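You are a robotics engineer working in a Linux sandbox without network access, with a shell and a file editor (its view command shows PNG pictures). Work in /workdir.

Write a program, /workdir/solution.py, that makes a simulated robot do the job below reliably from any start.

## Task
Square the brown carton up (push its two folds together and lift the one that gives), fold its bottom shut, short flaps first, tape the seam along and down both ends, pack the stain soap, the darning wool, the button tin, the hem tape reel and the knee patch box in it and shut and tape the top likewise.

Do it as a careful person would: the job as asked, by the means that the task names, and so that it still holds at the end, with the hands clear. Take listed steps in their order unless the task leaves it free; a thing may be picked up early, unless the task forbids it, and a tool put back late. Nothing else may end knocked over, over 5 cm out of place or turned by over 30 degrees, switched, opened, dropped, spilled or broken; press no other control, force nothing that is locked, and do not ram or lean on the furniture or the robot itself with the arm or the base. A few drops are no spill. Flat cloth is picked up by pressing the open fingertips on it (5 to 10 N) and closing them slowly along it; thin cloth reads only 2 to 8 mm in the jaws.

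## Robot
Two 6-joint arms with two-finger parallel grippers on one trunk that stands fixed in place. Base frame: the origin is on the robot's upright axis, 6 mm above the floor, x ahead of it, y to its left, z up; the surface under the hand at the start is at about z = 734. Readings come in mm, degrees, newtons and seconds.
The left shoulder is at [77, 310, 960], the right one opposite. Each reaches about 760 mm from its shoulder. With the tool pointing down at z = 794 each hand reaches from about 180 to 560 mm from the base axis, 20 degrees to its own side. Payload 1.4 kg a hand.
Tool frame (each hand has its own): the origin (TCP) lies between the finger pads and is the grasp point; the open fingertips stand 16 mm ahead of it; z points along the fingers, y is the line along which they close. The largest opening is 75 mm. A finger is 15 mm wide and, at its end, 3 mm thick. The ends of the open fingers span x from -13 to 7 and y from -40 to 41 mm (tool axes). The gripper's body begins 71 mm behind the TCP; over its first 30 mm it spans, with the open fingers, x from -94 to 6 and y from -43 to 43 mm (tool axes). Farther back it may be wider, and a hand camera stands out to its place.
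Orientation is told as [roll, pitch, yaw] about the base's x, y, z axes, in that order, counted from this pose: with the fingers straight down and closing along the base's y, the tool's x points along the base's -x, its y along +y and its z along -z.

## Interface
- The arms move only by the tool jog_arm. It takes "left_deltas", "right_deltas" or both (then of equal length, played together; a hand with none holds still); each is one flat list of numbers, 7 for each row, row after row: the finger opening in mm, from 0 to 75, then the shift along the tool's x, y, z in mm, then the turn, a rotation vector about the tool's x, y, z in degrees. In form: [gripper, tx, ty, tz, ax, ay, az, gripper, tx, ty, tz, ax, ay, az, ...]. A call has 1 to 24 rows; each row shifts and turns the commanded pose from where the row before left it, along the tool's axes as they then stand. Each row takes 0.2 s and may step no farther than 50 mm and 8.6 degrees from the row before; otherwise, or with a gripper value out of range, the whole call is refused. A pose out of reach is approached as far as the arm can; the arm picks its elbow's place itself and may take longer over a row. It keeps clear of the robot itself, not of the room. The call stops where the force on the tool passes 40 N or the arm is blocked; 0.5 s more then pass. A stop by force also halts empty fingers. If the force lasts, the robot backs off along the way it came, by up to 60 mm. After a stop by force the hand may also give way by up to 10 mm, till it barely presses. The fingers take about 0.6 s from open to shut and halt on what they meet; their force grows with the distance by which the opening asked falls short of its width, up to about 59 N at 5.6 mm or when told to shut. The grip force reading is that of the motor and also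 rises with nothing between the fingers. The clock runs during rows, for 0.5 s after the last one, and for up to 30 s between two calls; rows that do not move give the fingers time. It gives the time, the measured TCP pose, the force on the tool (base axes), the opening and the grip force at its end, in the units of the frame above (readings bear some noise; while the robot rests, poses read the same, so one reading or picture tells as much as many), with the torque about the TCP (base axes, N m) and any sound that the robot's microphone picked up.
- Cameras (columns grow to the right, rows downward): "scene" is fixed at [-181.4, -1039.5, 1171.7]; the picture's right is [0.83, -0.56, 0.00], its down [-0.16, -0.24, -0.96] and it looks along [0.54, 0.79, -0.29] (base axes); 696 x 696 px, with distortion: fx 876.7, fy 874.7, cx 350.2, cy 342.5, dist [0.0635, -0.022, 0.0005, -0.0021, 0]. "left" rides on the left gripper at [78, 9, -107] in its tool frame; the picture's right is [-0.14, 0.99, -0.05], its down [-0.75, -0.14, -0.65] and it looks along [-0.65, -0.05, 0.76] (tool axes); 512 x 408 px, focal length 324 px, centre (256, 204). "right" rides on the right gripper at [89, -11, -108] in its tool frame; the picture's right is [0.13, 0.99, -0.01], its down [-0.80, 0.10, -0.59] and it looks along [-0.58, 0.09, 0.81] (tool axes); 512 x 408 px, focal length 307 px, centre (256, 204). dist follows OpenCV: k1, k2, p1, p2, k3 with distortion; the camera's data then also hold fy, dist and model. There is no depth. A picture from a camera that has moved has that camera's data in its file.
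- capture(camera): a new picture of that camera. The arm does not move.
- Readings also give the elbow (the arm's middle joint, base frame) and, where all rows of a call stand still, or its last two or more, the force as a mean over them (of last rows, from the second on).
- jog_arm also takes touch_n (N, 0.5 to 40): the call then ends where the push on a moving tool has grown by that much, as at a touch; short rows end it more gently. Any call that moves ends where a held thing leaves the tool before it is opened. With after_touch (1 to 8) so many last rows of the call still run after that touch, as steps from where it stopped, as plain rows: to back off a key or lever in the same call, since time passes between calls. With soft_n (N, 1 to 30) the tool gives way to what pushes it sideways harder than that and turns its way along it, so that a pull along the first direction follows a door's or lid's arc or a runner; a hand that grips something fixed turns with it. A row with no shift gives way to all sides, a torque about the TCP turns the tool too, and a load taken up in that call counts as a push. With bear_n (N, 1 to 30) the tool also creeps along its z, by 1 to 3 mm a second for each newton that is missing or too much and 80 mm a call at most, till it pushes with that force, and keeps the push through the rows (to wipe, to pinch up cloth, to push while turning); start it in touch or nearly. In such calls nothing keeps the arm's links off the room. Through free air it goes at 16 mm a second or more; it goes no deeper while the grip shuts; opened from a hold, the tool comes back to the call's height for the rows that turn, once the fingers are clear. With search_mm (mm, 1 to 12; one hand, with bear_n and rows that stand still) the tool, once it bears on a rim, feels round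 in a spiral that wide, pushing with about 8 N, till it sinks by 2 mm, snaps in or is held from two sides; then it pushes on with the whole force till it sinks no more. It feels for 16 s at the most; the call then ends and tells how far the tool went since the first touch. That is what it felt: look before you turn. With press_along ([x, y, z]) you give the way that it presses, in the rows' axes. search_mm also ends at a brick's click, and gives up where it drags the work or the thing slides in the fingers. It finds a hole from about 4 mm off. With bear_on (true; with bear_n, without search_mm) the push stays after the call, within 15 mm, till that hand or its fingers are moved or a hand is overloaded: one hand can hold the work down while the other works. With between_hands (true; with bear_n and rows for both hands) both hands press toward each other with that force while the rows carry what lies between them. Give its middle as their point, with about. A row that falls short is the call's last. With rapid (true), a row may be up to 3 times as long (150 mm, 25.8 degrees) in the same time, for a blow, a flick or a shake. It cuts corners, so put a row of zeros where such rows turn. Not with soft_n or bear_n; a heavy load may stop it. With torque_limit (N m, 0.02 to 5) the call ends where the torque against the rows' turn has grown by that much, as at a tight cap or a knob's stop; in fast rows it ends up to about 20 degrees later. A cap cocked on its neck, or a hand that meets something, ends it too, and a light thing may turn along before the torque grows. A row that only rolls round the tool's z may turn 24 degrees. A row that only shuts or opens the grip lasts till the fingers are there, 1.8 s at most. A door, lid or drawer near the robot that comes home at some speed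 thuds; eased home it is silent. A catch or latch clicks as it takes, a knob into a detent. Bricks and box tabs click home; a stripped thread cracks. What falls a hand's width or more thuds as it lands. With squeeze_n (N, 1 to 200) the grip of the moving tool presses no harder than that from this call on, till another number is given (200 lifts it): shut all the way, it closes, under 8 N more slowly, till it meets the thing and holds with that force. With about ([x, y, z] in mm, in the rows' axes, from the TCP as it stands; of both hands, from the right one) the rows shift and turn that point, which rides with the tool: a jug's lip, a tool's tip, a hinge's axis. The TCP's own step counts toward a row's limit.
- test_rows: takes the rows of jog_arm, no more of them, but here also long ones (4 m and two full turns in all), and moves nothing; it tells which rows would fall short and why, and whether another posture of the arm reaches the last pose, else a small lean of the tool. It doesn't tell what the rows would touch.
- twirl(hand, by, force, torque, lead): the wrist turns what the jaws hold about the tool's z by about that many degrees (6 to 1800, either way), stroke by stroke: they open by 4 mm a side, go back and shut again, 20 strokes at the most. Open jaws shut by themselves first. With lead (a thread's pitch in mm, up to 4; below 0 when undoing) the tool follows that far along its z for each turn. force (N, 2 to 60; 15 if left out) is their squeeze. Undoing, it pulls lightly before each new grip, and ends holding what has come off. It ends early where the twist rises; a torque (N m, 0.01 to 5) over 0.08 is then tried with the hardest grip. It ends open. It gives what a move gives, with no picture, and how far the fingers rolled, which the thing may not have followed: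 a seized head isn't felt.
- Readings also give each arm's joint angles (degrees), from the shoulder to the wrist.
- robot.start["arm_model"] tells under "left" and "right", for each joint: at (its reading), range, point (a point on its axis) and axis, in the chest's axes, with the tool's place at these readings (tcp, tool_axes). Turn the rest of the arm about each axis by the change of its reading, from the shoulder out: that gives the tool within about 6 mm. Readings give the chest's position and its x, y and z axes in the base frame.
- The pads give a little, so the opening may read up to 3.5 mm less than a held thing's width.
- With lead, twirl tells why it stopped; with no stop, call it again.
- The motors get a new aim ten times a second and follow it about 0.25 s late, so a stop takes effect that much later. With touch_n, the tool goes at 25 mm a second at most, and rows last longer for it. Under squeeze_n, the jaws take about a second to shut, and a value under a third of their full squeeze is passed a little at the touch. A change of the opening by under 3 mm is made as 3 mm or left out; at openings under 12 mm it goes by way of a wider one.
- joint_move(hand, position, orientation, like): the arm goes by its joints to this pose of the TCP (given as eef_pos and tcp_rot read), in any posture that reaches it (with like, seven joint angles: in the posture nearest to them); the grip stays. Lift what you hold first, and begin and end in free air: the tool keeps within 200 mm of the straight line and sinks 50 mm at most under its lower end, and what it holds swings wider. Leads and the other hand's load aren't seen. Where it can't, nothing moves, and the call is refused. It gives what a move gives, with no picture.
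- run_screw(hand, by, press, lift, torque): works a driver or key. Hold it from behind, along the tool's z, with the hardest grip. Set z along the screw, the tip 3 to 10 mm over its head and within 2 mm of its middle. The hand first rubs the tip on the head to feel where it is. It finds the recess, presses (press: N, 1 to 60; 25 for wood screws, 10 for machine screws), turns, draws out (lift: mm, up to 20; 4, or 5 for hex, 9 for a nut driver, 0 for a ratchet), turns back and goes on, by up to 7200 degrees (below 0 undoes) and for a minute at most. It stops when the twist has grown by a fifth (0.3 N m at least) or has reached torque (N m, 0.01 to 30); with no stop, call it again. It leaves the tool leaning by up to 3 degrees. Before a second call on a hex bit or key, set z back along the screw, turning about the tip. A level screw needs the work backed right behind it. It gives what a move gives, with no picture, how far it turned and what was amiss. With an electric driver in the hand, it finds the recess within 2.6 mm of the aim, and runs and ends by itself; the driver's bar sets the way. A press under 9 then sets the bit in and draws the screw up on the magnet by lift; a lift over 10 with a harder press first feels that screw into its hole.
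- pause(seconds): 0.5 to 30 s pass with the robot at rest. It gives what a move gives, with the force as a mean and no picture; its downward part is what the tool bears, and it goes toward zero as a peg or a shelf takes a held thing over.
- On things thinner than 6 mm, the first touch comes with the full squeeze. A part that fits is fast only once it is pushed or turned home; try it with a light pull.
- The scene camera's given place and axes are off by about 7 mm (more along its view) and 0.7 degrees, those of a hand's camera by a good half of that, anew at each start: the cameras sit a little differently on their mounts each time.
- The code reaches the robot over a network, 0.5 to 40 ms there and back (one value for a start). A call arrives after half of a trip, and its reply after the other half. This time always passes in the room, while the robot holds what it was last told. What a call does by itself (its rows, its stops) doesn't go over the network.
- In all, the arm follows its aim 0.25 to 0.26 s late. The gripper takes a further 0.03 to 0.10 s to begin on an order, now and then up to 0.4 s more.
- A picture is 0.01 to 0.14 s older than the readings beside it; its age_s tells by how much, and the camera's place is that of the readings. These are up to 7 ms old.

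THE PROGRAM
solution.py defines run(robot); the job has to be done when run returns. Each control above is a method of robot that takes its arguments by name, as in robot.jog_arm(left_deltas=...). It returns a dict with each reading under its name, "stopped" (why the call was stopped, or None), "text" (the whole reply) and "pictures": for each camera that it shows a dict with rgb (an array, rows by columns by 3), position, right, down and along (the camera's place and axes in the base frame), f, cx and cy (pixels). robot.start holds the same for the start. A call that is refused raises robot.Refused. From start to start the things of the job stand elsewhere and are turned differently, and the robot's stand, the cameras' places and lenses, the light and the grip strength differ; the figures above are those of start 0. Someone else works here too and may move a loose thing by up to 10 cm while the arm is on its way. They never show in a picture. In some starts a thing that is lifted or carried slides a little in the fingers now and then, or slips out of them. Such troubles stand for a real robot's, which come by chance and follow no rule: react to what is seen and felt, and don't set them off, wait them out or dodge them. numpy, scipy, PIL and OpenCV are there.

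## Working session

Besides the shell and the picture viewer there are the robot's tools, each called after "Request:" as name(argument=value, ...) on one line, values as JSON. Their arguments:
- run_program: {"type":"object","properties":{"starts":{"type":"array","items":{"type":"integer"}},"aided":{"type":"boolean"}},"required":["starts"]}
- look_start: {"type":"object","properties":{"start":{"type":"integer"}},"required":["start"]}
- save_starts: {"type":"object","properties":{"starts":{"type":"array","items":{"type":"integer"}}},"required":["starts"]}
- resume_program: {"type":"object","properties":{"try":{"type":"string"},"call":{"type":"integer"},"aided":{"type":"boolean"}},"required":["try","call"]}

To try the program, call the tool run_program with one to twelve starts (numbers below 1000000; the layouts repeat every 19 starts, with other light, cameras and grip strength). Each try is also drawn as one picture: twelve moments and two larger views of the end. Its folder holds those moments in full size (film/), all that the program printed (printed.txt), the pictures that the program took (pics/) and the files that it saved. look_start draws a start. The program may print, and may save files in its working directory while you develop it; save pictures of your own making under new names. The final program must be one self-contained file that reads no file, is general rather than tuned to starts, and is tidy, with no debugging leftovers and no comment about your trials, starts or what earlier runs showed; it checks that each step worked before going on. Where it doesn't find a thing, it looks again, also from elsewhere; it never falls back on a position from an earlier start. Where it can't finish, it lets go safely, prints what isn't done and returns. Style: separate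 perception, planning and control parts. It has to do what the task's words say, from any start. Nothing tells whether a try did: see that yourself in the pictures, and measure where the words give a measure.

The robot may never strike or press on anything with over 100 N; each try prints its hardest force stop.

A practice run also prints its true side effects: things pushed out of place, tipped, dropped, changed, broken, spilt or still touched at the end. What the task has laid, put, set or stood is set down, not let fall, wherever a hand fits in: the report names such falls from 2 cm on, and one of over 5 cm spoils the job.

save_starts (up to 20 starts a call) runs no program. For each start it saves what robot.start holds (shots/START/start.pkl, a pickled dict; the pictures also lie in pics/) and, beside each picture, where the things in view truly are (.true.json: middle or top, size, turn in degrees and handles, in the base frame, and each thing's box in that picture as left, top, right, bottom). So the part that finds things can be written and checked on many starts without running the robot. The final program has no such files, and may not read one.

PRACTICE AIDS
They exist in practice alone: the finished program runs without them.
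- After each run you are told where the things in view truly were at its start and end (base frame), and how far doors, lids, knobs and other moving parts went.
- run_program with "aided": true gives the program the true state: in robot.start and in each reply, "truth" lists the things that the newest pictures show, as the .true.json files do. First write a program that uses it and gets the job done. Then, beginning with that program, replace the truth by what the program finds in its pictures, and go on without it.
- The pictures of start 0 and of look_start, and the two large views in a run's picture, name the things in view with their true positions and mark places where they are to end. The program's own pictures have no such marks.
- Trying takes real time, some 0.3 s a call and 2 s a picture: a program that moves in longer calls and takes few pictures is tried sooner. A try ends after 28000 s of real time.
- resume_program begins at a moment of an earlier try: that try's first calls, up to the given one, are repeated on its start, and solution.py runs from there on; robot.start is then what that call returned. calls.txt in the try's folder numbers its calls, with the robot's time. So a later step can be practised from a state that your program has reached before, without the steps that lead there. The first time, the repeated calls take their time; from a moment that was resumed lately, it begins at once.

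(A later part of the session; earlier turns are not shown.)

```bash
cd /workdir && cat src/82_things*
```

```text
# ============================================================== control: taking and laying down

def steadying(arm):
    """The level push that makes up for what the tool lacks of its aim."""
    return at_most(arm.spring(arm.miss * (1 - Z)), 2) * (1 - Z)


def take(bench, thing, pick):
    """Centre the open fingers over a thing by the hand's own camera, bring them down round it, grip and lift."""
    arm, closing = bench.arms[pick.hand], axis(pick.way[0], 'y') * (1 - Z)
    bench.go(arm.hand, pick.way[-1], pick.opening)
    off = place(bench.glance(thing, arm.hand).pose @ pick.grip) - place(thing.pose @ pick.grip)
    way = shift(.8 * closing * (closing @ off)) @ pick.way
    bench.move(arm.hand, way[-2:0:-1], pace=8, rest=1)
    bench.move(arm.hand, push=steadying(arm), rows=2)
    bench.move(arm.hand, way[0], pace=6, rest=1)
    bench.move(arm.hand, push=at_most(arm.push + arm.spring(arm.miss), 3), rows=2)
    if arm.miss[2] < -9 or norm(arm.miss[:2]) > 10:
        raise Trouble(f'the fingers did not get round the {thing.name}')
    bench.move(arm.hand, opening=0, push=0 * Z, rows=4, rest=4, squeeze_n=thing.squeeze)
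    if abs(arm.gap - thing.width) > 7:
        bench.move(arm.hand, opening=pick.opening, rows=3)
        raise Trouble(f'the fingers missed the {thing.name}')
    arm.held = thing.moved(shift(place(inv(arm.pose) @ arm.aim) * (1 - Y)) @ inv(pick.grip))
    for share in (.5, 1):
        arm.weight = share * thing.weight
        bench.move(arm.hand, between(*way[:2], share / 4), rows=2)
    bench.move(arm.hand, way[1:])


def lay_down(bench, arm, way, opening):
    """Follow the way backward till the held thing bears on what lies under it, let go and come out again."""
    bench.go(arm.hand, way[-1])
    bench.move(arm.hand, way[-2:0:-1], pace=8)
    steady = steadying(arm)
    bench.move(arm.hand, way[0], push=steady, pace=5)
    arm.weight = 0
    bench.move(arm.hand, push=steady - 3.5 * Z, rows=3, rest=1)
    if arm.miss[2] < -18:
        arm.weight = arm.held.weight
        bench.move(arm.hand, way[1:], push=0 * Z)
        raise Trouble(f'the {arm.held.name} met something on its way down')
    bench.scene.things[arm.held.name] = arm.held.moved(level(arm.load.pose))
    bench.move(arm.hand, shift(-arm.miss * Z) @ way[0], push=steady, rows=2)
    arm.held = None
    bench.move(arm.hand, opening=opening, rows=1, rest=4)
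    bench.move(arm.hand, way[1:], push=0 * Z, pace=8)


def put_back(bench, arm):
    """Lay what a hand holds where it was taken from."""
    for _ in range(3):
        if arm.held:
            try:
                bench.check_grip(arm)
                lay_down(bench, arm, plan_putting_back(bench.scene, arm.hand, arm.held), wide_opening(arm.held))
            except Trouble as trouble:
                print(f'Setback: {trouble}.')
                bench.back_off([arm.hand])


def empty_the_hands(bench):
    for arm in bench.arms.values():
        put_back(bench, arm)
        if arm.held:
            raise Trouble(f'the {arm.held.name} could not be laid down')


# ============================================================== control: taping

def roll_along(bench, skew, course, bias):
    """Lead the gun's roller along a course; the bias makes up for what drags it off its way."""
    scene, right = bench.scene, bench.right
    axes = scene.carton.lid[:3, :3]
    for roll in course:
        outward = axes @ (Z if roll.up > 5 else X * np.sign(roll.along))
        drawing = 0 if roll.draw is None else 2.3 * axes @ vec(cos(roll.draw), 0, sin(roll.draw))
        bench.move('right', hand_at(scene.carton.lid, roll, skew, right.held),
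                   push=drawing - roll.press * outward + bias, pace=5, rows=2)
        beyond = outward * (right.miss @ outward) * (roll.press > 0)
        bias = at_most(.85 * bias + .6 * right.spring(right.miss - beyond), 3)
        if roll.along == -OFF_END and roll.press > 6:       # the roller feels where the wall truly is
            scene.carton = scene.carton.moved(shift(-at_most(.7 * beyond, 3) * (1 - Z)) @ scene.carton.pose)
    return bias


def hold_the_long_flaps(bench):
    carton = bench.scene.carton
    tool, opening = plan_straddle(bench.scene)
    angles = np.linspace(min(carton.upper[1], carton.upper[3]), 90, 6)
    shut = carton.folded(range(4), 90)
    bench.approach(shut, left=(tool(angles[0], 25), min(opening(angles[0]) + 15, 75)))
    bench.move('left', tool(angles[0]), pace=6)
    if norm(bench.left.miss) > 22:
        raise Trouble('the fingers did not get onto the long flaps')
    bench.move('left', tool(angles[1:]), opening(angles[1:]), fading(-Z, 3, 6, 9, 12, 14), pace=4, rows=3)
    bench.move('left', push=-19 * Z, rows=3)
    if bench.left.miss[2] < -30:
        raise Trouble('the long flaps do not lie flat')
    bench.scene.adopt(shut)


def start_the_tape(bench):
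    """Roll up the far end, harder each time, till the tape is heard to unwind; gives the skew and the bias."""
    scene, right = bench.scene, bench.right
    for harder in (0, 2, 4):
        skew = plan_skew(scene, inv(right.held.pose))[0]
        right.point = apply(right.held.pose, ROLLER)
        bias = roll_along(bench, skew, ONTO_FAR_END, 0 * Z)
        bench.move('left', push=-19 * Z - (2 + harder) * axis(scene.carton.lid, 'x'), rows=2)
        bench.heard = ''
        bias = roll_along(bench, skew, [roll._replace(press=roll.press + harder) for roll in UP_FAR_END], bias)
        bench.move('left', push=-19 * Z, rows=2)
        if 'rip' in bench.heard:
            return skew, bias
        roll_along(bench, skew, [READY], 0 * Z)
        bench.check_grip(right)
    raise Trouble('the tape does not take on the far end')


def draw_the_tape(bench):
    """Up the far end, along the seam and down the near end, while the left hand holds the flaps."""
    scene, left, right = bench.scene, bench.left, bench.right
    lid = scene.carton.lid
    skew, bias = start_the_tape(bench)
    bias = roll_along(bench, skew, ROUND_CORNER, bias)
    if right.miss[2] > 14:      # the roller has slipped off the corner, so the carton stands nearer
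        scene.carton = scene.carton.moved(shift(15 * axis(lid, 'x')) @ scene.carton.pose)
        bias = roll_along(bench, skew, ROUND_CORNER, 0 * Z)
    bias = roll_along(bench, skew, ONTO_LID, bias)
    if 'snap' in bench.heard:
        raise Trouble('the tape parted too soon')
    bench.move('left', push=0 * Z, rows=3)
    bench.move('left', shift(15 * (Z + axis(lid, 'x') - axis(lid, 'y'))) @ left.aim, rows=3)
    bench.move('left', shift(18 * Z + np.outer((45, 0), axis(lid, 'x'))) @ beside_seam(lid), 0)
    bench.move('left', beside_seam(lid), pace=5)
    bench.move('left', push=-19 * Z, rows=4)
    bias = roll_along(bench, skew, ALONG_SEAM + DOWN_NEAR_END[:-2], bias)
    whole, bench.heard = 'snap' not in bench.heard, ''
    bias = roll_along(bench, skew, DOWN_NEAR_END[-2:], bias)
    for roll in CUTTING:
        bias = roll_along(bench, skew, [roll], bias)
        if 'snap' in bench.heard:
            break
    roll_along(bench, skew, [roll._replace(along=142, press=0, draw=None), *AWAY], 0 * Z)
    if not (whole and 'rip' in bench.heard and 'snap' in bench.heard):
        raise Trouble('the tape was not heard to run down the near end and to part there')


def take_the_gun(bench):
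    """Take it where it lies; it is to go back to its first place, unless someone has moved it from there."""
    scene, gun = bench.scene, bench.scene.things[GUN]
    if scene.gun_at_rest is None or apart(gun, scene.gun_at_rest) > 45:
        scene.gun_at_rest = gun
    way = plan_way_up(scene, 'right', gun, gun.pose @ GUN_GRIP)
    take(bench, gun, Pick('right', way, GUN_GRIP, wide_opening(gun)))
    scene.things[GUN] = scene.gun_at_rest


def bring_the_gun(bench):
    """Carry the gun to the far end; if it slips or slides far in the fingers, lay it back and take it anew."""
    scene, right = bench.scene, bench.right
    for tried in range(4):
        try:
            bench.locate(GUN)
            bench.pursue(take_the_gun)
            bench.go('right', hand_at(scene.carton.lid, READY, plan_skew(scene)[0], right.held))
            if (bench.check_grip(right) or tried) and sits_well(right.held):
                return
            print('Setback: the gun does not sit well in the fingers.')
        except Trouble as trouble:
            print(f'Setback: {trouble}.')
            bench.back_off(['right'])
        put_back(bench, right)
        if right.held or not bench.left.push.any():
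            break
    raise Trouble('the gun was not brought to the carton')


def tape_the_seam(bench):
    """Hold the flaps down, take the gun, tape, and lay the gun back at its place."""
    scene = bench.scene
    hold_the_long_flaps(bench)
    try:
        bring_the_gun(bench)
        draw_the_tape(bench)
    finally:
        scene.doubts = [scene.carton, scene.carton.folded(LONG, SPRUNG_BACK)]
        bench.back_off()
        put_back(bench, bench.right)


# ============================================================== control: packing

def fetch(bench, thing):
    """Take a thing with the right hand; where that would be a strain, have the left one pass it on instead."""
    scene, tilt = bench.scene, stowing_tilt(thing)
    pick = plan_pick(scene, 'right', thing, tilt)
    if pick and (not pick.strained or thing.name in scene.offered):
        take(bench, thing, pick)
    else:
        scene.offered.add(thing.name)
        pick, way = plan_handing_on(scene, thing, tilt)
        take(bench, thing, pick)
        lay_down(bench, bench.left, way, wide_opening(thing))


def stow(bench):
    """Lay what the right hand holds at its place in the carton."""
    scene, right, name = bench.scene, bench.right, bench.right.held.name
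    bench.go('right', plan_stowing(scene, right.held)[-1])
    bench.check_grip(right)
    scene.carton = set_down(bench.glance(scene.carton, 'right', within=18), scene.floor)
    lay_down(bench, right, plan_stowing(scene, right.held), right.held.width + 8)
    with suppress(Trouble):     # the walls may hide it, but it was felt to rest at its place
        bench.locate(name)


def pack(bench, name):
    """Bring one of the goods a step nearer to its place in the carton."""
    if bench.left.held:
        put_back(bench, bench.left)
    elif bench.right.held:
        stow(bench)
    elif not bench.scene.packed(bench.locate(name)):
        fetch(bench, bench.scene.things[name])


def take_stock(bench):
    """Find the carton anew, and the goods that lie outside it."""
    bench.watch()
    held = [arm.held.name for arm in bench.arms.values() if arm.held]
    for name in GOODS:
        if name not in held and not bench.scene.holds(bench.scene.things[name]):
            with suppress(Trouble):
                bench.locate(name)
```

```bash
cd /workdir && cat src/55_plans*
```

```text
# ============================================================== planning: looking

PARKED = {'left': vec(5, -20, 10, 70, 0, 0), 'right': vec(-25, -20, 10, 70, 0, 0)}
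TABLE_AT_MOST = 770
PAST_FINGERS = 10       # how far from the middle of a picture its open part lies
WHOLE_FINGERS, BUT_TIPS, BUT_PADS = 20, 0, -30


def room(scene, hand, opening, keep=WHOLE_FINGERS, without=None):
    """Space of a hand at work, without the carton; keep tells how much of the fingers must stay clear."""
    balls = hand_balls(hand, opening)
    return Space(hand, balls[balls[:, 2] < keep], scene.floor, scene.blocks(without))


def settle(score, spread, start, what, at_least=-6, **search):
    x, best = best_of(score, spread, np.array(start, float), **search)
    if best < at_least:
        raise Trouble(f'no posture was found to {what}')
    return x


def pointing(azimuth, pitch, roll=0):
    return turn('z', azimuth) @ turn('y', 90 + pitch) @ turn('z', roll)


def unseen_space(hand):
    """What is safe before anything has been seen: well above the table and near the robot."""
    return Space(hand, hand_balls(hand, 75), TABLE_AT_MOST + 80, [Block(shift(900, 0, 900), vec(260, 900, 500))])


def survey_postures(space, mount, start, count, seed):
    """Postures as unlike as can be from which the camera sees the table, in a short order."""
    hand = space.hand
    q = np.random.default_rng(seed).uniform((-55, -35, -50, -30, -60, -100), (55, 50, 45, 82, 60, 100), (12000, 6))
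    camera = forward(hand, q) @ mount
    sight = axis(camera @ turn('x', PAST_FINGERS), 'z')
    distance = (place(camera)[:, 2] - TABLE_AT_MOST) / np.maximum(-sight[:, 2], .01)
    seen = place(camera) + distance[:, None] * sight
    fit = ((distance < 480) & (sight[:, 2] < -.5) & (np.abs(seen[:, 0] - 530) < 140) & (place(camera)[:, 0] > 150)
           & (np.abs(seen[:, 1] - (0 if hand == 'left' else -230)) < (220 if hand == 'left' else 340)))
    q = q[fit]
    q = q[space.clearance(q) > 40]
    chosen = [q[0]]
    while len(chosen) < count:
        chosen.append(q[norm((q[:, None] - chosen) / q.std(0)).min(1).argmax()])
    ordered = [start]
    while chosen:
        ordered.append(chosen.pop(np.abs(chosen - ordered[-1]).sum(1).argmin()))
    return forward(hand, np.array(ordered[1:]))


def plan_look(space, mount, target, azimuth, elevation, distance, present):
    """Tool pose that shows the target past the fingers from about that direction; the present one if it will do."""
    def tool(x):
        sight = shift(target) @ pointing(180 + x[..., 0], x[..., 1], x[..., 2]) @ shift(0, 0, -x[..., 3])
        return sight @ turn('x', -PAST_FINGERS) @ inv(mount)

    def score(x):
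        off = (x[:, [0, 1, 3]] - (azimuth, elevation, distance)) / (12 / cos(elevation), 8, distance / 12)
        return space.ease(tool(x), 20) - (off**2).sum(1) - np.abs(inverse(space.hand, tool(x))[:, 5]) / 30

    starts = [(azimuth, elevation, roll, distance) for roll in range(0, 360, 45)]
    best = tool(settle(score, (20, 10, 25, 30), starts, 'look', -25, rounds=6))
    facing = unit(apply(inv(present @ mount @ turn('x', PAST_FINGERS)), target))[2] > cos(8)
    return present if facing and norm(place(present @ mount) - place(best @ mount)) < distance / 5 else best


def way_out(space, pose, direction, steps):
    """Poses, one after another, that draw the fingertips away in a direction, turning the hand as needed."""
    way = [pose]
    for step in steps:
        def moved(x, tip=apply(way[-1], TIP), step=step):
            return shift(tip + step * direction + x[..., :3]) @ spin(x[..., 3:]) @ shift(-tip) @ way[-1]

        def score(x):
            cost = .15 * norm(x[:, :3]) + .2 * norm(x[:, 3:]) + np.abs(x[:, :3] @ direction)
            return space.ease(moved(x), 10) - cost

        way.append(moved(best_of(score, vec(1, 1, 1, .5, .5, .5) * step / 5, rounds=6, count=80)[0]))
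    return np.array(way)


# ============================================================== planning: the carton

FORK, WIDE_FORK = 45, 70
LEDGE_CORNER = vec(5, -3, 16)
OUTER_TIP, INNER_TIP = TIP - Y * WIDE_FORK / 2, TIP + Y * (FORK / 2 + 1.5)
DOWN = frame(0 * Z, -Z, -Y)
PLANTED_TO = 50


def plan_ledge(scene):
    """The left fingertips beside the strip of the lower long flap that the upper layer leaves bare."""
    space = room(scene, 'left', 0, BUT_PADS).besides([*scene.carton.blocks(), Block(BODY[0].pose, BODY[0].half + 10)])

    def tool(x, y, z):
        return scene.carton.left_fold @ shift(124, y, z) @ pointing(*x.T) @ shift(-LEDGE_CORNER)

    def score(x):
        ease = space.least(tool(x, -136, 0), tool(x, -128, 4), enough=5)
        return ease - np.abs(x - (14, 42, 90)) @ (.08, .15, .3) - over(8, x[:, 0])

    x = settle(score, (10, 6, 5), (14, 42, 90), 'hold the flat carton down', -15)
    return lambda y, z: tool(x, y, z)


def plan_lift(scene):
    """The right hand's outer finger as a ramp under the right fold, near the held flap."""
    space = room(scene, 'right', WIDE_FORK, BUT_PADS)

    def tool(x, corner, out=0, up=0):
        at = shift(LENGTH + (WIDTH - 3) * cos(corner) + out, -100, 1.5 + (WIDTH - 3) * sin(corner) + up)
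        return scene.carton.left_fold @ at @ turn('y', x[..., 0]) @ DOWN @ turn('y', x[..., 1]) @ shift(-OUTER_TIP)

    def score(x):
        return space.least(tool(x[:, None], vec(0, 20, 50), 16, 6), enough=8) - np.abs(x - (35, 0)) @ (.3, .2)

    x = settle(score, (10, 10), (35, 0), 'lift the fold')
    return lambda *where: tool(x, *where)


def plan_squaring(scene):
    """Both hands on the folds, as functions of the corner's angle.

    The left fingertips first stand on the table as a stop. They would jam if they slid on it,
    so they rise up the wall before the carton is slid into the open.
    """
    carton, start = scene.carton, scene.carton.left_fold @ shift(-6, 0, 0)
    rising, sliding, there = np.maximum(PLANTED_TO + vec(0, 12, 46), carton.corner + vec(0, 6, 25))
    nearby = corners_of([block for name in (TRAY, *GOODS) for block in scene.things[name].blocks()])
    for slide in range(50 * (carton.corner < 45), 131, 20):
        goal = shift(490, min(start[1, 3] - slide, -40), start[2, 3]) @ turn('z', -86)
        if block_distance(nearby, carton.lying(goal, 135).blocks()).min() > 40:
            break

    def fold(corner):
        return between(start, goal, np.interp(corner, (sliding, there), (0, 1)))

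    def left(x, corner, out=0, up=0):
        lean = np.maximum(x[..., 0], np.interp(corner, (60, 104), (12, 50)))
        risen = np.interp(corner, (rising, sliding), (0, 14))
        at = fold(corner) @ shift(risen * cos(corner) - 3 - out, 0, risen * sin(corner) + 1 + up)
        return at @ turn('y', -lean) @ DOWN @ turn('y', x[..., 1]) @ shift(-TIP)

    def right(x, corner, out=0, up=0):
        behind = (FORK + 1.5) / cos(20) - np.interp(corner, (0, 100, 135), (0, 3, 12))
        at = fold(corner) @ shift(LENGTH + WIDTH * cos(corner) + out - behind, 0, 2 * BOARD + WIDTH * sin(corner) + up)
        return at @ turn('y', 20) @ DOWN @ turn('y', x[..., 1]) @ shift(-INNER_TIP)

    def choose(hand, tool, opening, last):
        space = room(scene, hand, opening, BUT_PADS)
        corners = np.linspace(carton.corner, last, 6)
        x = settle(lambda x: space.least(tool(x[:, None], corners), tool(x, corners[0], .8 * opening))
                   - np.abs(x - (12, 0)) @ (.2, .1), (10, 20), (12, 0), 'push the folds together', rounds=5)
        return lambda *where: tool(x, *where)

    return choose('left', left, 0, 108), choose('right', right, FORK, 138), fold, carton.lying(goal, 82)


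def plan_standing(scene):
    """Way in, and way of the right hand that stands the carton up by its upper long flap, over the far edge."""
    carton = scene.carton
    stood = scene.standing(carton, *scene.sideways)
    edge = shift(apply(inv(carton.pose) @ carton.flap(3, lower=True), (0, 0, FLAP)))
    raised = np.arange(0, 91, 6.)
    course = between(level(carton.pose @ edge), level(stood.pose @ edge), np.interp(raised, (0, 60), (0, 1)))
    lift = shift(0, 0, np.interp(raised, (0, 10, 55, 63), (0, 14, 14, -2)))
    rolling = carton.moved(lift @ course @ turn('x', 90 - raised) @ inv(edge))
    space = room(scene, 'right', 20)

    def pinch(x, roll):
        return shift(x[..., 2], 0, 42) @ turn('y', 180 + x[..., 3]) @ turn('z', roll) @ shift(-TIP)

    def way(x, roll):
        bend = x[..., 0] + (x[..., 1] - x[..., 0]) * np.interp(raised, (0, 60, 90), (0, .42, 1))
        return rolling.flap(1, bend) @ pinch(x, roll)

    def score(x):
        cost = np.abs(x[:, :4] - (-15, 0, -10, 0)) @ (.15, .6, .2, .1)
        return space.least(way(x[:, None], 180 * (x[:, 4:] > 0))[:, ::3], enough=8) - cost + 8

    x = settle(score, (8, 5, 5, 10, 1), (-28, 8, -10, 0, 0), 'stand the carton up')
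    poses = way(x, 180 * (x[4] > 0))
    astride = shift(apply(carton.flap(1), (x[2], 0, 58)) - place(poses[0])) @ poses[0]
    lying = room(scene, 'right', 60).besides(carton.blocks())
    return way_out(lying, astride, axis(carton.pose, 'z'), (25, 25))[::-1], poses, stood


PINCHED_TO, PRESSED_TO, TUCKED_TO = 57, 125, 149


def fold_gap(angle):
    return np.interp(angle, (PINCHED_TO, PINCHED_TO + 1, PINCHED_TO + 20), (3, 15, 40))


def plan_fold(scene, k):
    """The right hand on a short flap, by the flap's angle: it pinches first, then presses with one finger."""
    carton = scene.carton
    pinched, pressed = np.linspace(carton.upper[k], PINCHED_TO, 3), np.linspace(PINCHED_TO + 8, PRESSED_TO, 5)
    shut, apart = (room(scene, 'right', opening, BUT_TIPS).besides(carton.blocks([k])) for opening in (4, 40))
    flap = replace(room(scene, 'right', 40, BUT_PADS), blocks=[carton.flap_block(k, pressed)])
    usual = np.r_[0, 0, -PINCHED_TO * axis(carton.flap(k), 'x'), 0]

    def tool(x, angle, out=0, turned_as=None):
        turned_as = angle if turned_as is None else turned_as + 0 * angle
        side = np.where(x[..., 5] > 0, 1, -1)
        axes = carton.flap(k, np.minimum(turned_as, PINCHED_TO)) @ turn('y', 180 + x[..., 1])
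        axes = axes @ turn('z', 90 - 90 * side)
        axes = spin(x[..., 2:5] * np.interp(turned_as, (PINCHED_TO, 110), (0, 1))[..., None]) @ axes
        at = place(carton.flap(k, angle) @ shift(x[..., 0], 1.5, 58 + out))
        return shift(at - place(axes)) @ axes @ shift(-TIP) @ shift(0, -side * fold_gap(turned_as) / 2, 0)

    def score(x):
        late = tool(x[:, None], pressed)
        ease = np.min([shut.least(tool(x[:, None], pinched)), apart.least(late, tool(x, pinched[0], 30)),
                       2 * flap.least(late)], 0)
        return ease - np.abs(x[:, :2]) @ (.02, .03) - over(np.abs(x[:, 0]), 45) - .02 * norm((x - usual)[:, 2:5])

    x = settle(score, (25, 25, 15, 15, 25, 1), usual, 'fold a short flap', rounds=9)
    return lambda *where, **more: tool(x, *where, **more)


def tuck_gap(angle):
    return np.interp(angle, (100, 135, TUCKED_TO), (75, 60, 34))


def plan_tuck(scene, k):
    """The right hand astride a short flap and its wall, one fingertip on the flap, by the flap's angle."""
    carton = scene.carton
    space = room(scene, 'right', 68, BUT_TIPS)
    space = space.besides([part(j) for j in LONG for part in (carton.flap_block, carton.wall_block)])

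    def tool(x, angle, off=0):
        axes = carton.flap(k, 90 + TUCKED_TO / 2 + x[..., 2])
        at = place(carton.flap(k, angle) @ shift(x[..., 0], BOARD / 2, 57)) + vec(0, 0, off)
        return (shift(at - place(axes)) @ axes @ shift(0, -tuck_gap(angle) / 2, 0)
                @ turn('y', x[..., 1]) @ turn('z', 180 * (x[..., 3] > 0)) @ shift(-TIP))

    def score(x):
        ease = space.least(tool(x[:, None], vec(80, 110, 135), vec(20, 0, 0)))
        return ease - np.abs(x[:, :2]).sum(1) * .02 - .03 * x[:, 2]**2

    x = settle(score, (20, 20, 5, 1), (0, 0, 0, 0), 'crease a short flap', rounds=6)
    return lambda *where: tool(x, *where)


def plan_slide(scene, x, y, yaw):
    """Way in, and way of the right hand that slides the standing carton by a long flap to a place and heading."""
    carton, start = scene.carton, place(scene.carton.pose)
    least = wrap(yaw - heading(carton.pose), 180)
    s = np.linspace(0, 1, 9)

    def option(k, by):
        space = room(scene, 'right', 40, BUT_TIPS).besides(carton.blocks([k]))
        course = shift(start + s[:, None] * (vec(x, y, start[2]) - start)) @ turn('z', by * s) @ shift(-start)

        def pinch(p, out=0):
            at = carton.flap(k, carton.upper[k] + p[..., 2]) @ shift(p[..., 0], 0, 50 + out)
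            return at @ turn('y', 180 + p[..., 1]) @ turn('z', 180 * (p[..., 3] > 0)) @ shift(-TIP)

        def score(p):
            on_the_way = joint_room(inverse('right', course[::2] @ pinch(p[:, None], 35 * s[::2]**4))).min(1) - 3
            cost = np.abs(p[:, :2]).sum(1) * .03 + .02 * p[:, 2]**2 + over(np.abs(p[:, 0]), 70) + abs(by) / 40
            return np.minimum(space.least(pinch(p), pinch(p, 35)), on_the_way) - cost

        p, best = best_of(score, (30, 25, 4, 1), rounds=5)
        return best, np.array([pinch(p, 35), pinch(p)]), course @ pinch(p), carton.moved(course[-1] @ carton.pose)

    turns = (least, least - 180 * np.sign(least)) if abs(least) > 60 else (least,)
    best, *plan = max((option(k, by) for k in LONG for by in turns), key=lambda found: found[0])
    if best < -10:
        raise Trouble('no posture was found to slide the carton')
    return plan


def side_flaps(carton):
    """The long flap on each hand's side."""
    return dict(zip(HANDS, sorted(LONG, key=lambda k: -carton.wall(k)[1, 3])))


BROKEN_AT, BROKEN_REST, SPRUNG_BACK = 52, 27, 52


def plan_breaking(scene, k):
    """The right hand pinching a long flap, by the flap's angle."""
    carton = scene.carton
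    shut, apart = (room(scene, 'right', opening, BUT_TIPS).besides(carton.blocks([k])) for opening in (4, 40))

    def tool(x, angle, out=0):
        at = carton.flap(k, angle) @ shift(x[..., 0], 0, 56 + out)
        return at @ turn('y', 180 + x[..., 1]) @ turn('z', 180 * (x[..., 2] > 0)) @ shift(-TIP)

    def score(x):
        bent = shut.least(tool(x[:, None], np.linspace(carton.upper[k], BROKEN_AT, 3)), enough=8)
        ease = np.minimum(bent, apart.least(tool(x[:, None], vec(carton.upper[k], BROKEN_REST), 40)))
        return ease - .02 * np.abs(x[:, :2]).sum(1) - over(np.abs(x[:, 0]), 65)

    x = settle(score, (20, 20, 1), np.outer((-1, 0, 1), (50, 65, 0)), 'bend a long flap')
    return lambda *where: tool(x, *where)


def plan_long_flap(scene, hand):
    """Shut fingertips on the outside of this hand's long flap, by the flap's angle."""
    carton = scene.carton
    k, angles = side_flaps(carton)[hand], np.linspace(0, 90, 4)
    outward = axis(carton.wall(k), 'y')
    far_half = Block(frame(place(carton.pose) - 300 * outward, outward, Z), vec(900, 900, 300))
    space = room(scene, hand, 0, BUT_TIPS).besides([far_half, *carton.blocks([k])])
    flap = replace(space, blocks=[carton.flap_block(k, angles)])

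    def tool(x, angle, off=0):
< truncated lines 312-326 >
... square to its wall:
    the left one at first, and the right one when the left has to rise clear of the goods.
    """
    carton, (x, y, yaw) = scene.carton, scene.upturned
    leftward = axis(carton.wall(side_flaps(carton)['left']), 'y')
    start = frame(apply(carton.pose, (0, 0, -14)), Z, np.cross(leftward, Z))
    end = shift(x, y, scene.floor + 14 + (HEIGHT + BOARD) / 2) @ turn('z', yaw)
    by = 45 + wrap(135 - atan2(*axis(inv(start) @ carton.pose, 'z')[::2]))
    share = np.clip(np.arange(-3, 11) / 6, 0, 1)
    course = between(start, end, share)
    course[:, 2, 3] = np.interp(range(14), (0, 3, 9, 13),
                                (start[2, 3], scene.floor + 195, scene.floor + 170, end[2, 3]))
    checked = [0, 3, 5, 7, 9, 11, 12, 13]

    def grip(hand, side, shifting, duty):
        space = room(scene, hand, 0, BUT_PADS)
        inward = -side * axis(course[checked], 'y') - .05 * Z

        def tool(p, k, off=0):
            tilt = p[..., :2] + p[..., 3:] * np.interp(k, *shifting)[..., None]
            at = course[k] @ shift(0, side * (WIDTH / 2 + BOARD + 2 + off), 0)
            return at @ pointing(tilt[..., 0] - 90 * side, tilt[..., 1], p[..., 2] - side * by * share[k]) @ shift(-TIP)

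        def score(p):
            poses = tool(p[:, None], checked)
            edgewise, flatwise = ((axis(poses, name) * inward).sum(-1) for name in 'xy')
            skew = np.max([np.abs(flatwise), .03 - edgewise, edgewise - .35], 0)
            ease = space.least(poses, tool(p[:, None], [0, 13], 25), enough=8)
            return ease - skew**2 @ duty - over(skew, .5).max(1) * 60 - .03 * norm(p[:, 3:])

        starts = [(0, 8, roll, 0, 5) for roll in range(0, 360, 60)]
        p = settle(score, (10, 6, 30, 8, 10), starts, 'turn the carton over', -10, rounds=9)
        return lambda *where: tool(p, *where)

    tools = {'left': grip('left', 1, ((10, 11, 12, 13), (0, .1, .5, 1)), (90, 90, 90, 90, 90, 90, 10, 3)),
             'right': grip('right', -1, ((3, 9), (0, 1)), (2, 2, 2, 2, 30, 60, 90, 90))}
    return course, tools, carton.moved(end @ turn('y', by) @ inv(start) @ carton.pose)


# ============================================================== planning: taping

GUN_GRIP = shift(-50, HANDLE[1], -5) @ turn('y', 150)
OFF_END = LENGTH / 2 + BOARD + ROLLER_RADIUS

# The roller's course in the lid's frame: along, up, the gun's lean, the force on the carton and
# the direction in which tape is drawn, if it is. It goes round the corners in the air.
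Roll = namedtuple('Roll', 'along up lean press draw', defaults=(None,))
READY = Roll(-142, -5, 24, 0)
ONTO_FAR_END = [Roll(-138, -49, 16, 0), Roll(-OFF_END, -49, 14, 1), Roll(-OFF_END, -48, 14, 7)]
UP_FAR_END = [Roll(-OFF_END, -42, 14, 7), Roll(-OFF_END, -36, 15, 7, 90), Roll(-OFF_END, -28, 16, 7, 90),
              Roll(-OFF_END, -19, 18, 7, 90), Roll(-OFF_END, -10, 21, 6, 90)]
ROUND_CORNER = [Roll(-OFF_END, 5, 23, 0, 90), Roll(-120, 24, 26, 0, 80), Roll(-106, 25, 28, 0, 80),
                Roll(-93, 12, 30, 2), Roll(-90, 12, 30, 8)]
ONTO_LID = [Roll(-83, 12, 32, 9, 0), Roll(-70, 12, 34, 9, 0), Roll(-70, 12, 34, 9)]
ALONG_SEAM = [Roll(along, 12, 40 + along / 12, 9, 0) for along in (-55, -30, 0, 30, 60, 85, 100)]
DOWN_NEAR_END = [Roll(106, 12, 50, 6, 0), Roll(120, 12, 50, 0, 0), Roll(134, 4, 50, 0, -30), Roll(135, -8, 50, 0, -60),
                 Roll(OFF_END, -12, 50, 2, -90), Roll(OFF_END, -15, 50, 6, -90), Roll(OFF_END, -28, 50, 6, -90),
                 Roll(OFF_END, -40, 49, 6, -90)]
CUTTING = [Roll(OFF_END, up, lean, 6, -90) for up, lean in ((-50, 48), (-54, 41), (-56, 34), (-58, 26), (-59, 18))]
AWAY = [Roll(145, 10, 42, 0), Roll(100, 60, 42, 0)]


def sits_well(held):
    """Whether the gun is held nearly as it is meant to be."""
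    slid = place(inv(held.pose)) - place(GUN_GRIP)
    return abs(slid[0]) < 18 and abs(slid[2]) < 11 and norm(rotvec_of(held.pose @ GUN_GRIP)) < 7


def gun_at(lid, roll, skew=(0, 0)):
    """The gun at a point of its course; skew is its turn off the seam's line at the far and at the near end."""
    turned = np.dot(skew, .5 + vec(-.5, .5) * roll.along / OFF_END)
    roller = lid @ shift(roll.along, 0, roll.up) @ turn('z', turned)
    return roller @ turn('y', roll.lean) @ frame(0 * Z, Y, -Z) @ shift(-ROLLER)


def hand_at(lid, roll, skew, held):
    """The tool at a point of the gun's course; the gun leans more wherever the arm would have to stretch."""
    tools = gun_at(lid, roll._replace(lean=roll.lean + np.arange(0, 10, .5)), skew) @ inv(held.pose)
    return tools[np.minimum(inverse('right', tools)[:, 2], LOWEST[2] + 15).argmax()]


def flat_skew(carton):
    """The skew that lays the roller flat on the end walls, as far as that favours the arm's reach."""
    return np.clip(round(carton.corner - 90), (-3, -1), 0)


def taping_ease(scene, lids, skews, grip=GUN_GRIP):
    """For each lid or skew, the least ease of the left arm on the lid and of the right arm on its way over it."""
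    space = Space('right', np.r_[hand_balls('right', 20), Thing(GUN, inv(grip)).balls()], scene.floor, [scene.backdrop])
    extremes = (READY, ONTO_FAR_END[0]._replace(lean=20), UP_FAR_END[3]._replace(lean=19), ROUND_CORNER[1],
                ALONG_SEAM[-1], *DOWN_NEAR_END[3::3], *CUTTING[::4])
    right = space.least(*(gun_at(lids, roll, skews) @ grip for roll in extremes))
    return np.minimum(right, joint_room(inverse('left', shift(18 * Z) @ beside_seam(lids))) - 3)


def plan_skew(scene, grip=GUN_GRIP):
    """The best skew with which the gun gets well along the whole seam, and how good that is."""
    skews = np.array(list(product(range(-5, 6), repeat=2)))
    ease = taping_ease(scene, scene.carton.lid, skews, grip)
    scores = np.minimum(ease, 5) - np.abs(skews - flat_skew(scene.carton)).sum(1)
    return skews[scores.argmax()], scores.max()


def plan_taping_place(scene):
    """Place and heading of the carton at which the gun gets all along the seam."""
    tray = scene.things[TRAY].blocks()

    def score(x):
        spot = shift(x[:, 0], x[:, 1], scene.carton.pose[2, 3])
        cartons = [scene.carton.moved(spot @ shift(short * X) @ turn('z', x[:, 2] + astray))
                   for short, astray in ((0, 0), (0, -2), (0, 2), (-18, 0))]
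        foot = corners_of(cartons[0].blocks()[:4]) * (1 - Z) + scene.floor * Z
        ease = np.min([taping_ease(scene, carton.lid, flat_skew(carton)) for carton in cartons], 0)
        return ease - over(30, block_distance(foot, tray).min(1)) - over(np.abs(x[:, 1] + 165), 30) * .1

    return settle(score, (20, 20, 5), (475, scene.upturned[1], 175), 'tape the carton', -15)


def plan_straddle(scene):
    """The left hand with a fingertip on each long flap, and its opening, by the flaps' angle."""
    carton, gun = scene.carton, Thing(GUN, gun_at(scene.carton.lid, ONTO_LID[-1]))
    angles = np.linspace(min(carton.upper[1], carton.upper[3]), 90, 3)
    space = room(scene, 'left', 40, BUT_PADS)
    space = space.besides(carton.blocks(range(4)) + [carton.flap_block(k, angles) for k in LONG] + gun.blocks())
    right_arm = arm_balls('right', inverse('right', gun.pose @ GUN_GRIP), hand_balls('right', gun.width))
    taping = replace(space, blocks=[], other=right_arm)

    def tool(x, angle, up=0):
        height = 67 * cos(angle) + BOARD / 2 * (sin(angle) - 1) + up
        return carton.lid @ shift(0, 0, height) @ pointing(180 + x[..., 0], x[..., 1]) @ shift(-TIP)

    def score(x):
        ease = np.minimum(space.least(tool(x[:, None], angles), enough=15), taping.ease(tool(x, 90)))
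        return ease - .15 * np.abs(x[:, 0])

    x = settle(score, (10, 10), (-30, 35), 'hold the long flaps down', rounds=6)

    def opening(angle):
        return np.minimum((WIDTH + BOARD * (1 + cos(angle)) - 134 * sin(angle)) / cos(x[0]), 75)

    return lambda *where: tool(x, *where), opening


def beside_seam(lid):
    """The left fingertips on the lid, clear of the passing gun."""
    return lid @ shift(-40, -58, 0) @ pointing(125, 35) @ shift(-TIP)


# ============================================================== planning: the goods

Pick = namedtuple('Pick', 'hand way grip opening strained', defaults=(False,))

# Places along the carton, across it away from the robot, and above its floor. What stands tall is in the middle,
# where the short flaps pass it as they are creased.
SLOTS = {'stain soap': (-11, 31, 0), 'darning wool': (-7, -32, 0), 'button tin': (70, 20, 0),
         'hem tape reel': (-5, -33, 40), 'knee patch box': (-6, 33, 28)}
OUT_OF_CARTON = 25, 25, 30, 40, 40, 40
BERTH = 14      # that a hand gives the open flaps when it works beside the carton


def grip_on(thing, tilt):
    """The tool in a thing's frame, tilted about the line along which it closes."""
    return shift(0, 0, abs(thing.half[2] - 14)) @ turn('y', 180 + tilt) @ shift(2, 0, -9)


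def wide_opening(thing):
    return min(max(thing.width + 18, 55), 75)


def plan_way_up(scene, hand, thing, tool):
    """A hand's way up from a lying thing."""
    return way_out(room(scene, hand, wide_opening(thing), BUT_PADS, thing.name), tool, Z, (35, 45))


def resting(thing, lean, tip):
    """A thing's pose, counted from its place at rest, when it stands tilted on an edge."""
    return shift(0, 0, thing.half[1] * np.abs(sin(lean)) + thing.half[0] * np.abs(sin(tip))) @ spin(vec(lean, tip, 0))


def plan_putting_back(scene, hand, held):
    """The way up from where a held thing lay; it is set down tilted or turned only if the arm needs that."""
    def tool(x):
        there = scene.things[held.name].pose @ turn('z', x[..., 2])
        return there @ resting(held, x[..., 0], x[..., 1]) @ inv(held.pose)

    x = best_of(lambda x: np.minimum(joint_room(inverse(hand, tool(x))), 2) - .2 * np.abs(x).sum(1), (4, 4, 6))[0]
    return plan_way_up(scene, hand, held, tool(x))


def stretch(hand, tools):
    """How far the elbow is opened beyond where the arm moves true."""
    return over(-inverse(hand, tools)[..., 2], 28)


def plan_pick(scene, hand, thing, tilt=None):
    """How a hand takes a thing, with that tilt if one is given and as wide as there is room; None if it cannot."""
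    def grip(x):
        spun = x[..., 2] if thing.round else 180 * np.round(x[..., 2] / 180)
        return turn('z', spun), grip_on(thing, x[..., 0] if tilt is None else tilt + 0 * x[..., 0])

    def tool(x):
        spun, held = grip(x)
        return thing.pose @ spun @ turn('x', x[..., 1]) @ held

    def score(space, x):
        cost = np.abs(x[:, :2]) @ (.03, .25) + over(np.abs(x[:, :2]), (35, 12)).sum(1) + .12 * stretch(hand, tool(x))
        return space.least(tool(x), shift(0, 0, 30) @ tool(x), enough=6) - cost

    outside = not scene.holds(thing)
    for spare, berth, needed in ((26, BERTH, 1), (20, BERTH, 0), (15, BERTH, -3), (20, BERTH / 3, 0), (15, 0, -3)):
        opening = min(thing.width + spare, 75)
        space = room(scene, hand, opening, without=thing.name).besides(widened(scene.carton.blocks(), berth * outside))
        space.floor -= 10
        space.blocks = [block for block in space.blocks if block.paint != 'wood']
        x, best = best_of(partial(score, space), (15, 6, 120))
        if space.ease(tool(x)) > needed and best > -10:
            strained = stretch(hand, tool(x)) > 12 or abs(x[1]) > 6 or berth < BERTH
            way = way_out(space, tool(x), Z, (35, 40) if outside else OUT_OF_CARTON)
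            return Pick(hand, way, grip(x)[1], opening, strained and outside)
    return None


def stowing_tilt(thing):
    """The tilt of the grip at which the hand fits in the carton over a thing's place."""
    return (7 - SLOTS[thing.name][0]) / 1.77


def plan_stowing(scene, held):
    """The right hand's way from the held thing's place in the carton up into the open."""
    carton, (along, across, up) = scene.carton, SLOTS[held.name]
    bottom = carton.pose @ turn('z', 180 * (carton.pose[0, 1] < 0)) @ shift(0, 0, 6 - HEIGHT / 2)
    slot = bottom @ shift(along, across, up + held.half[2])
    shaft = [Block(block.pose @ shift(0, 60, 0), block.half + (0, 60, 0))
             for k in range(4) for block in (carton.wall_block(k), carton.flap_block(k))]
    space = replace(room(scene, 'right', held.width, BUT_TIPS), blocks=shaft)
    beside = [block for block in scene.blocks(held.name) if block.pose[2, 3] + block.half[2] > slot[2, 3]]
    balls = held.balls()

    def tool(x):
        return slot @ shift(x[..., 2], x[..., 3], 0) @ resting(held, x[..., 0], x[..., 1]) @ inv(held.pose)

    def score(x):
        free = (block_distance(apply(tool(x), balls[:, :3]), beside) - balls[:, 3]).min(1)
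        cost = .1 * np.abs(x).sum(1) + over(np.abs(x), (10, 10, 10, 5)).sum(1)
        return space.least(tool(x), enough=10) - over(9, free) - cost

    x = settle(score, (6, 3, 4, 3), (0, 0, 0, 0), f'put the {held.name} in the carton', -15, rounds=7)
    return way_out(space, tool(x), Z, OUT_OF_CARTON)


def plan_handing_on(scene, thing, tilt):
    """The left hand's pick, and its way up from a free place where it can leave the thing for the right one."""
    tray, pick = scene.things[TRAY], plan_pick(scene, 'left', thing)
    if pick is None:
        raise Trouble(f'the {thing.name} is out of reach')
    others = [block for block in scene.blocks(thing.name) if block.paint != 'wood']
    footprint = list(product((-1, -.5, 0, .5, 1), (-1, 0, 1), [0])) * thing.half

    def spot(x):
        flat = shift(x[..., 0], x[..., 1], 0) @ turn('z', x[..., 2])
        outside = (np.abs(apply(inv(tray.pose) @ flat, CORNERS * thing.half)[..., :2]) - tray.half[:2]).max(-1)
        on_tray = outside.max(-1) < 0
        margin = np.where(on_tray, 8 - outside.max(-1), outside.min(-1))
        return shift(0, 0, scene.floor + on_tray * 2 * tray.half[2] + thing.half[2]) @ flat, margin

    def giving(x):
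        return spot(x)[0] @ resting(thing, x[..., 3], x[..., 4]) @ pick.grip

    def score(left, right, x):
        there, margin = spot(x)
        grips = [there @ turn('z', spun) @ grip_on(thing, tilt) for spun in (0, 180)]
        taking = [right.least(tools, enough=10) - .3 * stretch('right', tools) for tools in grips]
        free = block_distance(apply(there, footprint), left.blocks).min(1) - 8
        ease = np.min([left.least(giving(x)), np.max(taking, 0), margin, free], 0)
        return ease - over(350, x[:, 0]) - .3 * np.abs(x[:, 3:]).sum(1) - .1 * stretch('left', giving(x))

    def option(berth):
        blocks = others + widened(scene.carton.blocks(), berth)
        spaces = [Space(hand, hand_balls(hand, 72), scene.floor - 10, blocks) for hand in HANDS]
        x, best = best_of(partial(score, *spaces), (70, 70, 120, 3, 3), vec(420, 10, 0, 0, 0), count=1000)
        return best + berth / 2 * (best > -1), spaces[0], x

    best, space, x = max(map(option, (BERTH, BERTH / 3)), key=lambda found: found[0])
    if best < -5:
        raise Trouble(f'no place was found to hand the {thing.name} on')
    return pick, way_out(space, giving(x), Z, (35, 40))
```

```bash
cd /workdir && cat dev/tl | head -60; dev/tl 101_start190 | cut -c1-220 | head -150
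```

```text
#!/bin/bash
# taping log of a run folder
sed -n '/find_held/,$p' /workdir/runs/$1*/log.txt | grep -E 'roll_alo|heard|!!|start_th' | sed 's/roll_alo:[0-9]* //; s/R\[[^]]*\] //; s/g2[0-9] held\[[^]]*\]//; s/ t0 sq[0-9]* u\[[^]]*\]//' | awk '/heard/{h=$4$5;next}{print $0, h; h=""}' | cut -c1-130
310 m[1 -2 3] F[0 0 4]  T[-138 -5 -59] lean 15 yaw 1 roll -1 
311 m[1 -4 3] F[-1 -1 4]  T[-126 -7 -60] lean 13 yaw 1 roll -1 
312 m[3 -5 -2] F[-5 -1 5]  T[-127 -7 -55] lean 14 yaw 1 roll -1 
313 start_th:110 L[449 -189 930] m[-1 7 -13] F[3 0 -21] g22 
314 m[1 -4 4] F[-5 -1 5]  T[-127 -7 -55] lean 14 yaw 1 roll -1 
315 m[1 -4 -22] F[-6 -1 4]  T[-127 -7 -23] lean 17 yaw 3 roll -2 rip']
316 m[1 -5 -11] F[-6 0 2]  T[-127 -7 -25] lean 17 yaw 1 roll -2 
317 m[0 -4 -1] F[-6 0 2]  T[-127 -7 -26] lean 19 yaw 1 roll -2 
318 m[1 -4 -5] F[-5 0 2]  T[-125 -7 -13] lean 22 yaw 1 roll -2 rip']
319 start_th:113 L[449 -188 929] m[-1 6 -12] F[1 0 -21] g22 
320 m[-4 -1 -4] F[1 0 3]  T[-130 -7 3] lean 25 yaw 2 roll -2 
321 m[0 -2 -2] F[0 0 3]  T[-121 -8 20] lean 27 yaw 2 roll -2 
322 m[1 -1 -3] F[1 1 3]  T[-105 -4 21] lean 28 yaw 1 roll -1 
323 m[-2 -2 -6] F[1 0 -1]  T[-98 -5 12] lean 32 yaw 1 roll -1 rip']
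324 m[-6 -3 -6] F[0 0 -7]  T[-98 -5 12] lean 32 yaw 1 roll -1 
325 m[6 -1 -7] F[-2 0 -8]  T[-80 -4 12] lean 32 yaw 1 roll -1 rip']
326 m[4 -1 -6] F[-2 0 -8]  T[-70 -5 12] lean 35 yaw 1 roll -1 rip']
327 m[3 -2 -6] F[1 1 -8]  T[-70 -5 12] lean 35 yaw 1 roll -1 
333 m[0 -2 -6] F[-2 0 -7]  T[-57 -6 12] lean 37 yaw 1 roll -1 rip']
334 m[2 -1 -5] F[-2 0 -7]  T[-31 -5 11] lean 38 yaw 1 roll -1 rip']
335 m[-2 -1 -5] F[-2 0 -7]  T[-5 -4 11] lean 41 yaw 1 roll -1 rip']
336 m[-1 1 -5] F[-2 0 -7]  T[26 -3 12] lean 44 yaw 1 roll -1 rip,rip']
337 m[2 -2 -6] F[-1 1 -9]  T[60 -5 11] lean 46 yaw 0 roll -1 rip']
338 m[3 -3 -4] F[-1 1 -8]  T[84 -5 11] lean 48 yaw 0 roll -1 rip']
339 m[1 -1 -4] F[-2 1 -8]  T[98 -5 10] lean 49 yaw 0 roll -1 rip']
340 m[2 1 -3] F[-1 2 -5]  T[105 -3 11] lean 51 yaw 0 roll -1 
341 m[11 -6 3] F[-1 0 2]  T[131 -12 3] lean 47 yaw -0 roll -3 
342 m[11 -2 7] F[0 0 2]  T[143 -9 -8] lean 47 yaw 0 roll -2 
343 m[5 2 6] F[1 1 1]  T[138 -4 -18] lean 49 yaw 0 roll -1 
344 m[3 6 10] F[2 0 3]  T[125 1 -25] lean 49 yaw -0 roll 1 
345 C[449 -181 870] y-179 m[2 8 8] F[3 -2 7]  T[124 1 -25] lean 49 yaw 1 roll 1 rip']
346 C[452 -184 870] y-178 m[-2 9 5] F[2 -1 6]  T[124 -5 -35] lean 50 yaw 2 roll 1 
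347 m[-2 6 3] F[5 2 3]  T[126 -6 -48] lean 49 yaw 2 roll 1 rip']
348 m[-2 2 3] F[3 0 5]  T[125 -11 -57] lean 48 yaw 2 roll 0 
349 C[453 -184 870] y-178 m[-3 0 -1] F[4 0 5]  T[127 -12 -58] lean 41 yaw 1 roll 0 snap']
350 C[453 -185 870] y-178 m[-5 2 -3] F[-1 0 4]  T[142 -11 -57] lean 41 yaw 1 roll -0 
351 m[3 1 1] F[1 2 2]  T[152 -14 4] lean 41 yaw 2 roll -1 
352 m[4 -2 4] F[0 0 4]  T[107 -14 50] lean 41 yaw 2 roll -1 
!! Setback: a move was cut short (stopped in row 6 (left hand): the held thing left the tool; the commanded pose is now the measur
825 m[2 1 3] F[0 0 4]  T[-138 -6 -56] lean 19 yaw 1 roll -1 
826 m[-1 0 10] F[-1 0 5]  T[-127 -6 -65] lean 17 yaw 1 roll -1 
827 m[1 0 11] F[-7 -1 6]  T[-128 -5 -65] lean 17 yaw -0 roll -1 
828 start_th:110 C[469 -168 796] y-177 L[475 -171 852] m[-1 5 -7] F[3 0 -20] g20 rip']
829 m[11 -1 5] F[-6 -1 6]  T[-125 -5 -54] lean 15 yaw -0 roll -1 
830 m[9 -4 -25] F[-6 -1 7]  T[-127 -9 -16] lean 18 yaw 2 roll -2 snap,rip']
831 m[6 -4 -15] F[-6 0 4]  T[-127 -10 -18] lean 19 yaw 1 roll -2 
832 m[4 -4 -5] F[-6 0 3]  T[-125 -10 -20] lean 19 yaw 1 roll -2 rip']
833 m[2 -4 0] F[-6 -1 5]  T[-127 -8 -15] lean 23 yaw -1 roll -1 
834 start_th:113 L[476 -171 852] m[-2 4 -7] F[1 0 -21] g20 
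835 m[-6 2 -5] F[0 0 4]  T[-133 -3 6] lean 26 yaw 0 roll -1 
836 m[1 -3 -4] F[0 0 3]  T[-120 -9 23] lean 27 yaw -0 roll -2 
837 m[2 -3 -2] F[0 0 4]  T[-106 -7 23] lean 29 yaw -1 roll -1 
838 m[-1 -4 -3] F[0 0 0]  T[-95 -8 11] lean 32 yaw -1 roll -1 rip']
839 m[-5 -4 -4] F[-1 -1 -5]  T[-95 -9 11] lean 32 yaw -1 roll -1 
840 m[6 -1 -4] F[-3 -1 -6]  T[-80 -6 12] lean 33 yaw -1 roll -1 rip']
841 m[4 -1 -3] F[-2 0 -7]  T[-69 -6 11] lean 35 yaw -0 roll -1 rip']
842 m[4 -1 -3] F[0 0 -7]  T[-68 -6 11] lean 35 yaw -0 roll -1 
!! Setback: the tape parted too soon. snap']
886 m[0 3 1] F[0 1 4]  T[-138 -5 -54] lean 18 yaw -0 roll -1 
887 m[1 1 9] F[-1 0 4]  T[-129 -6 -63] lean 16 yaw -0 roll -1 
888 m[2 0 12] F[-7 -1 6]  T[-127 -6 -65] lean 16 yaw -0 roll -1 
889 start_th:110 L[468 -172 854] m[-3 5 -10] F[2 0 -21] g21 
890 C[466 -169 796] y-177 m[6 1 -7] F[-6 -1 5]  T[-127 -7 -40] lean 16 yaw -0 roll -1 rip,snap,
891 m[4 -1 -16] F[-6 0 6]  T[-125 -10 -26] lean 18 yaw 1 roll -2 
892 m[2 -3 -8] F[-6 0 5]  T[-127 -8 -25] lean 19 yaw -1 roll -1 
893 m[1 -1 0] F[-6 0 4]  T[-124 -8 -24] lean 19 yaw -1 roll -1 
894 m[1 -1 -3] F[-6 0 4]  T[-126 -10 -11] lean 24 yaw -0 roll -2 rip']
895 start_th:113 L[468 -172 855] m[-3 6 -11] F[0 0 -21] g21 
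896 m[-5 -4 -8] F[0 1 4]  T[-128 -12 10] lean 26 yaw -1 roll -2 
897 m[2 -3 -5] F[0 1 3]  T[-117 -12 26] lean 28 yaw -1 roll -2 
898 m[0 -4 -3] F[0 1 3]  T[-105 -12 25] lean 30 yaw -1 roll -2 
899 m[-1 -2 -3] F[0 0 -1]  T[-93 -9 11] lean 32 yaw -1 roll -1 rip']
900 m[-4 -3 -3] F[0 0 -6]  T[-94 -9 12] lean 33 yaw -1 roll -1 
901 m[5 1 -3] F[-2 0 -7]  T[-76 -5 11] lean 33 yaw -1 roll -1 rip']
902 m[2 0 -3] F[-2 0 -7]  T[-68 -7 11] lean 36 yaw -1 roll -1 rip']
903 m[2 0 -3] F[1 1 -7]  T[-69 -7 12] lean 36 yaw -1 roll -1 
!! Setback: the tape parted too soon. snap']
955 m[-1 3 3] F[1 1 3]  T[-144 -4 -63] lean 18 yaw 0 roll -1 
956 m[2 2 16] F[-1 0 5]  T[-128 -5 -76] lean 15 yaw -2 roll -1 
957 C[465 -169 796] y-177 m[5 1 16] F[-7 -1 6]  T[-129 -7 -75] lean 15 yaw 2 roll -2 
958 start_th:110 L[464 -174 854] m[-3 6 -11] F[3 0 -21] g21 
959 m[3 1 8] F[-6 0 5]  T[-127 -7 -62] lean 15 yaw 2 roll -2 rip']
960 m[2 -3 -22] F[-5 0 5]  T[-126 -9 -26] lean 17 yaw -1 roll -2 snap,rip']
961 m[1 -4 -13] F[-6 0 4]  T[-125 -12 -27] lean 17 yaw -0 roll -3 
962 m[1 -4 -3] F[-6 0 4]  T[-126 -11 -27] lean 20 yaw -1 roll -2 
963 m[2 -3 -3] F[-5 0 3]  T[-126 -9 -18] lean 23 yaw -1 roll -2 rip']
964 start_th:113 L[465 -173 854] m[-3 5 -10] F[0 0 -21] g21 
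965 m[-6 -2 -7] F[0 1 3]  T[-131 -10 2] lean 26 yaw -1 roll -2 
966 m[-3 -1 -3] F[0 1 3]  T[-124 -8 18] lean 28 yaw -1 roll -2 
967 m[2 -1 -2] F[1 1 2]  T[-104 -9 18] lean 29 yaw -2 roll -2 
968 C[465 -169 796] y-177 m[-3 -3 -8] F[0 1 -2]  T[-98 -10 11] lean 33 yaw -2 roll -2 rip']
969 m[-7 -4 -9] F[0 0 -7]  T[-99 -10 12] lean 33 yaw -2 roll -2 
970 m[3 -1 -9] F[-3 0 -8]  T[-83 -8 12] lean 34 yaw -1 roll -2 rip']
971 m[3 -1 -9] F[-2 0 -8]  T[-71 -9 12] lean 36 yaw -1 roll -2 rip']
972 m[2 -1 -9] F[0 1 -8]  T[-70 -9 12] lean 36 yaw -1 roll -2 
!! Setback: the tape parted too soon. snap']
!! Not done: tape the top (the tape does not hold). 
```

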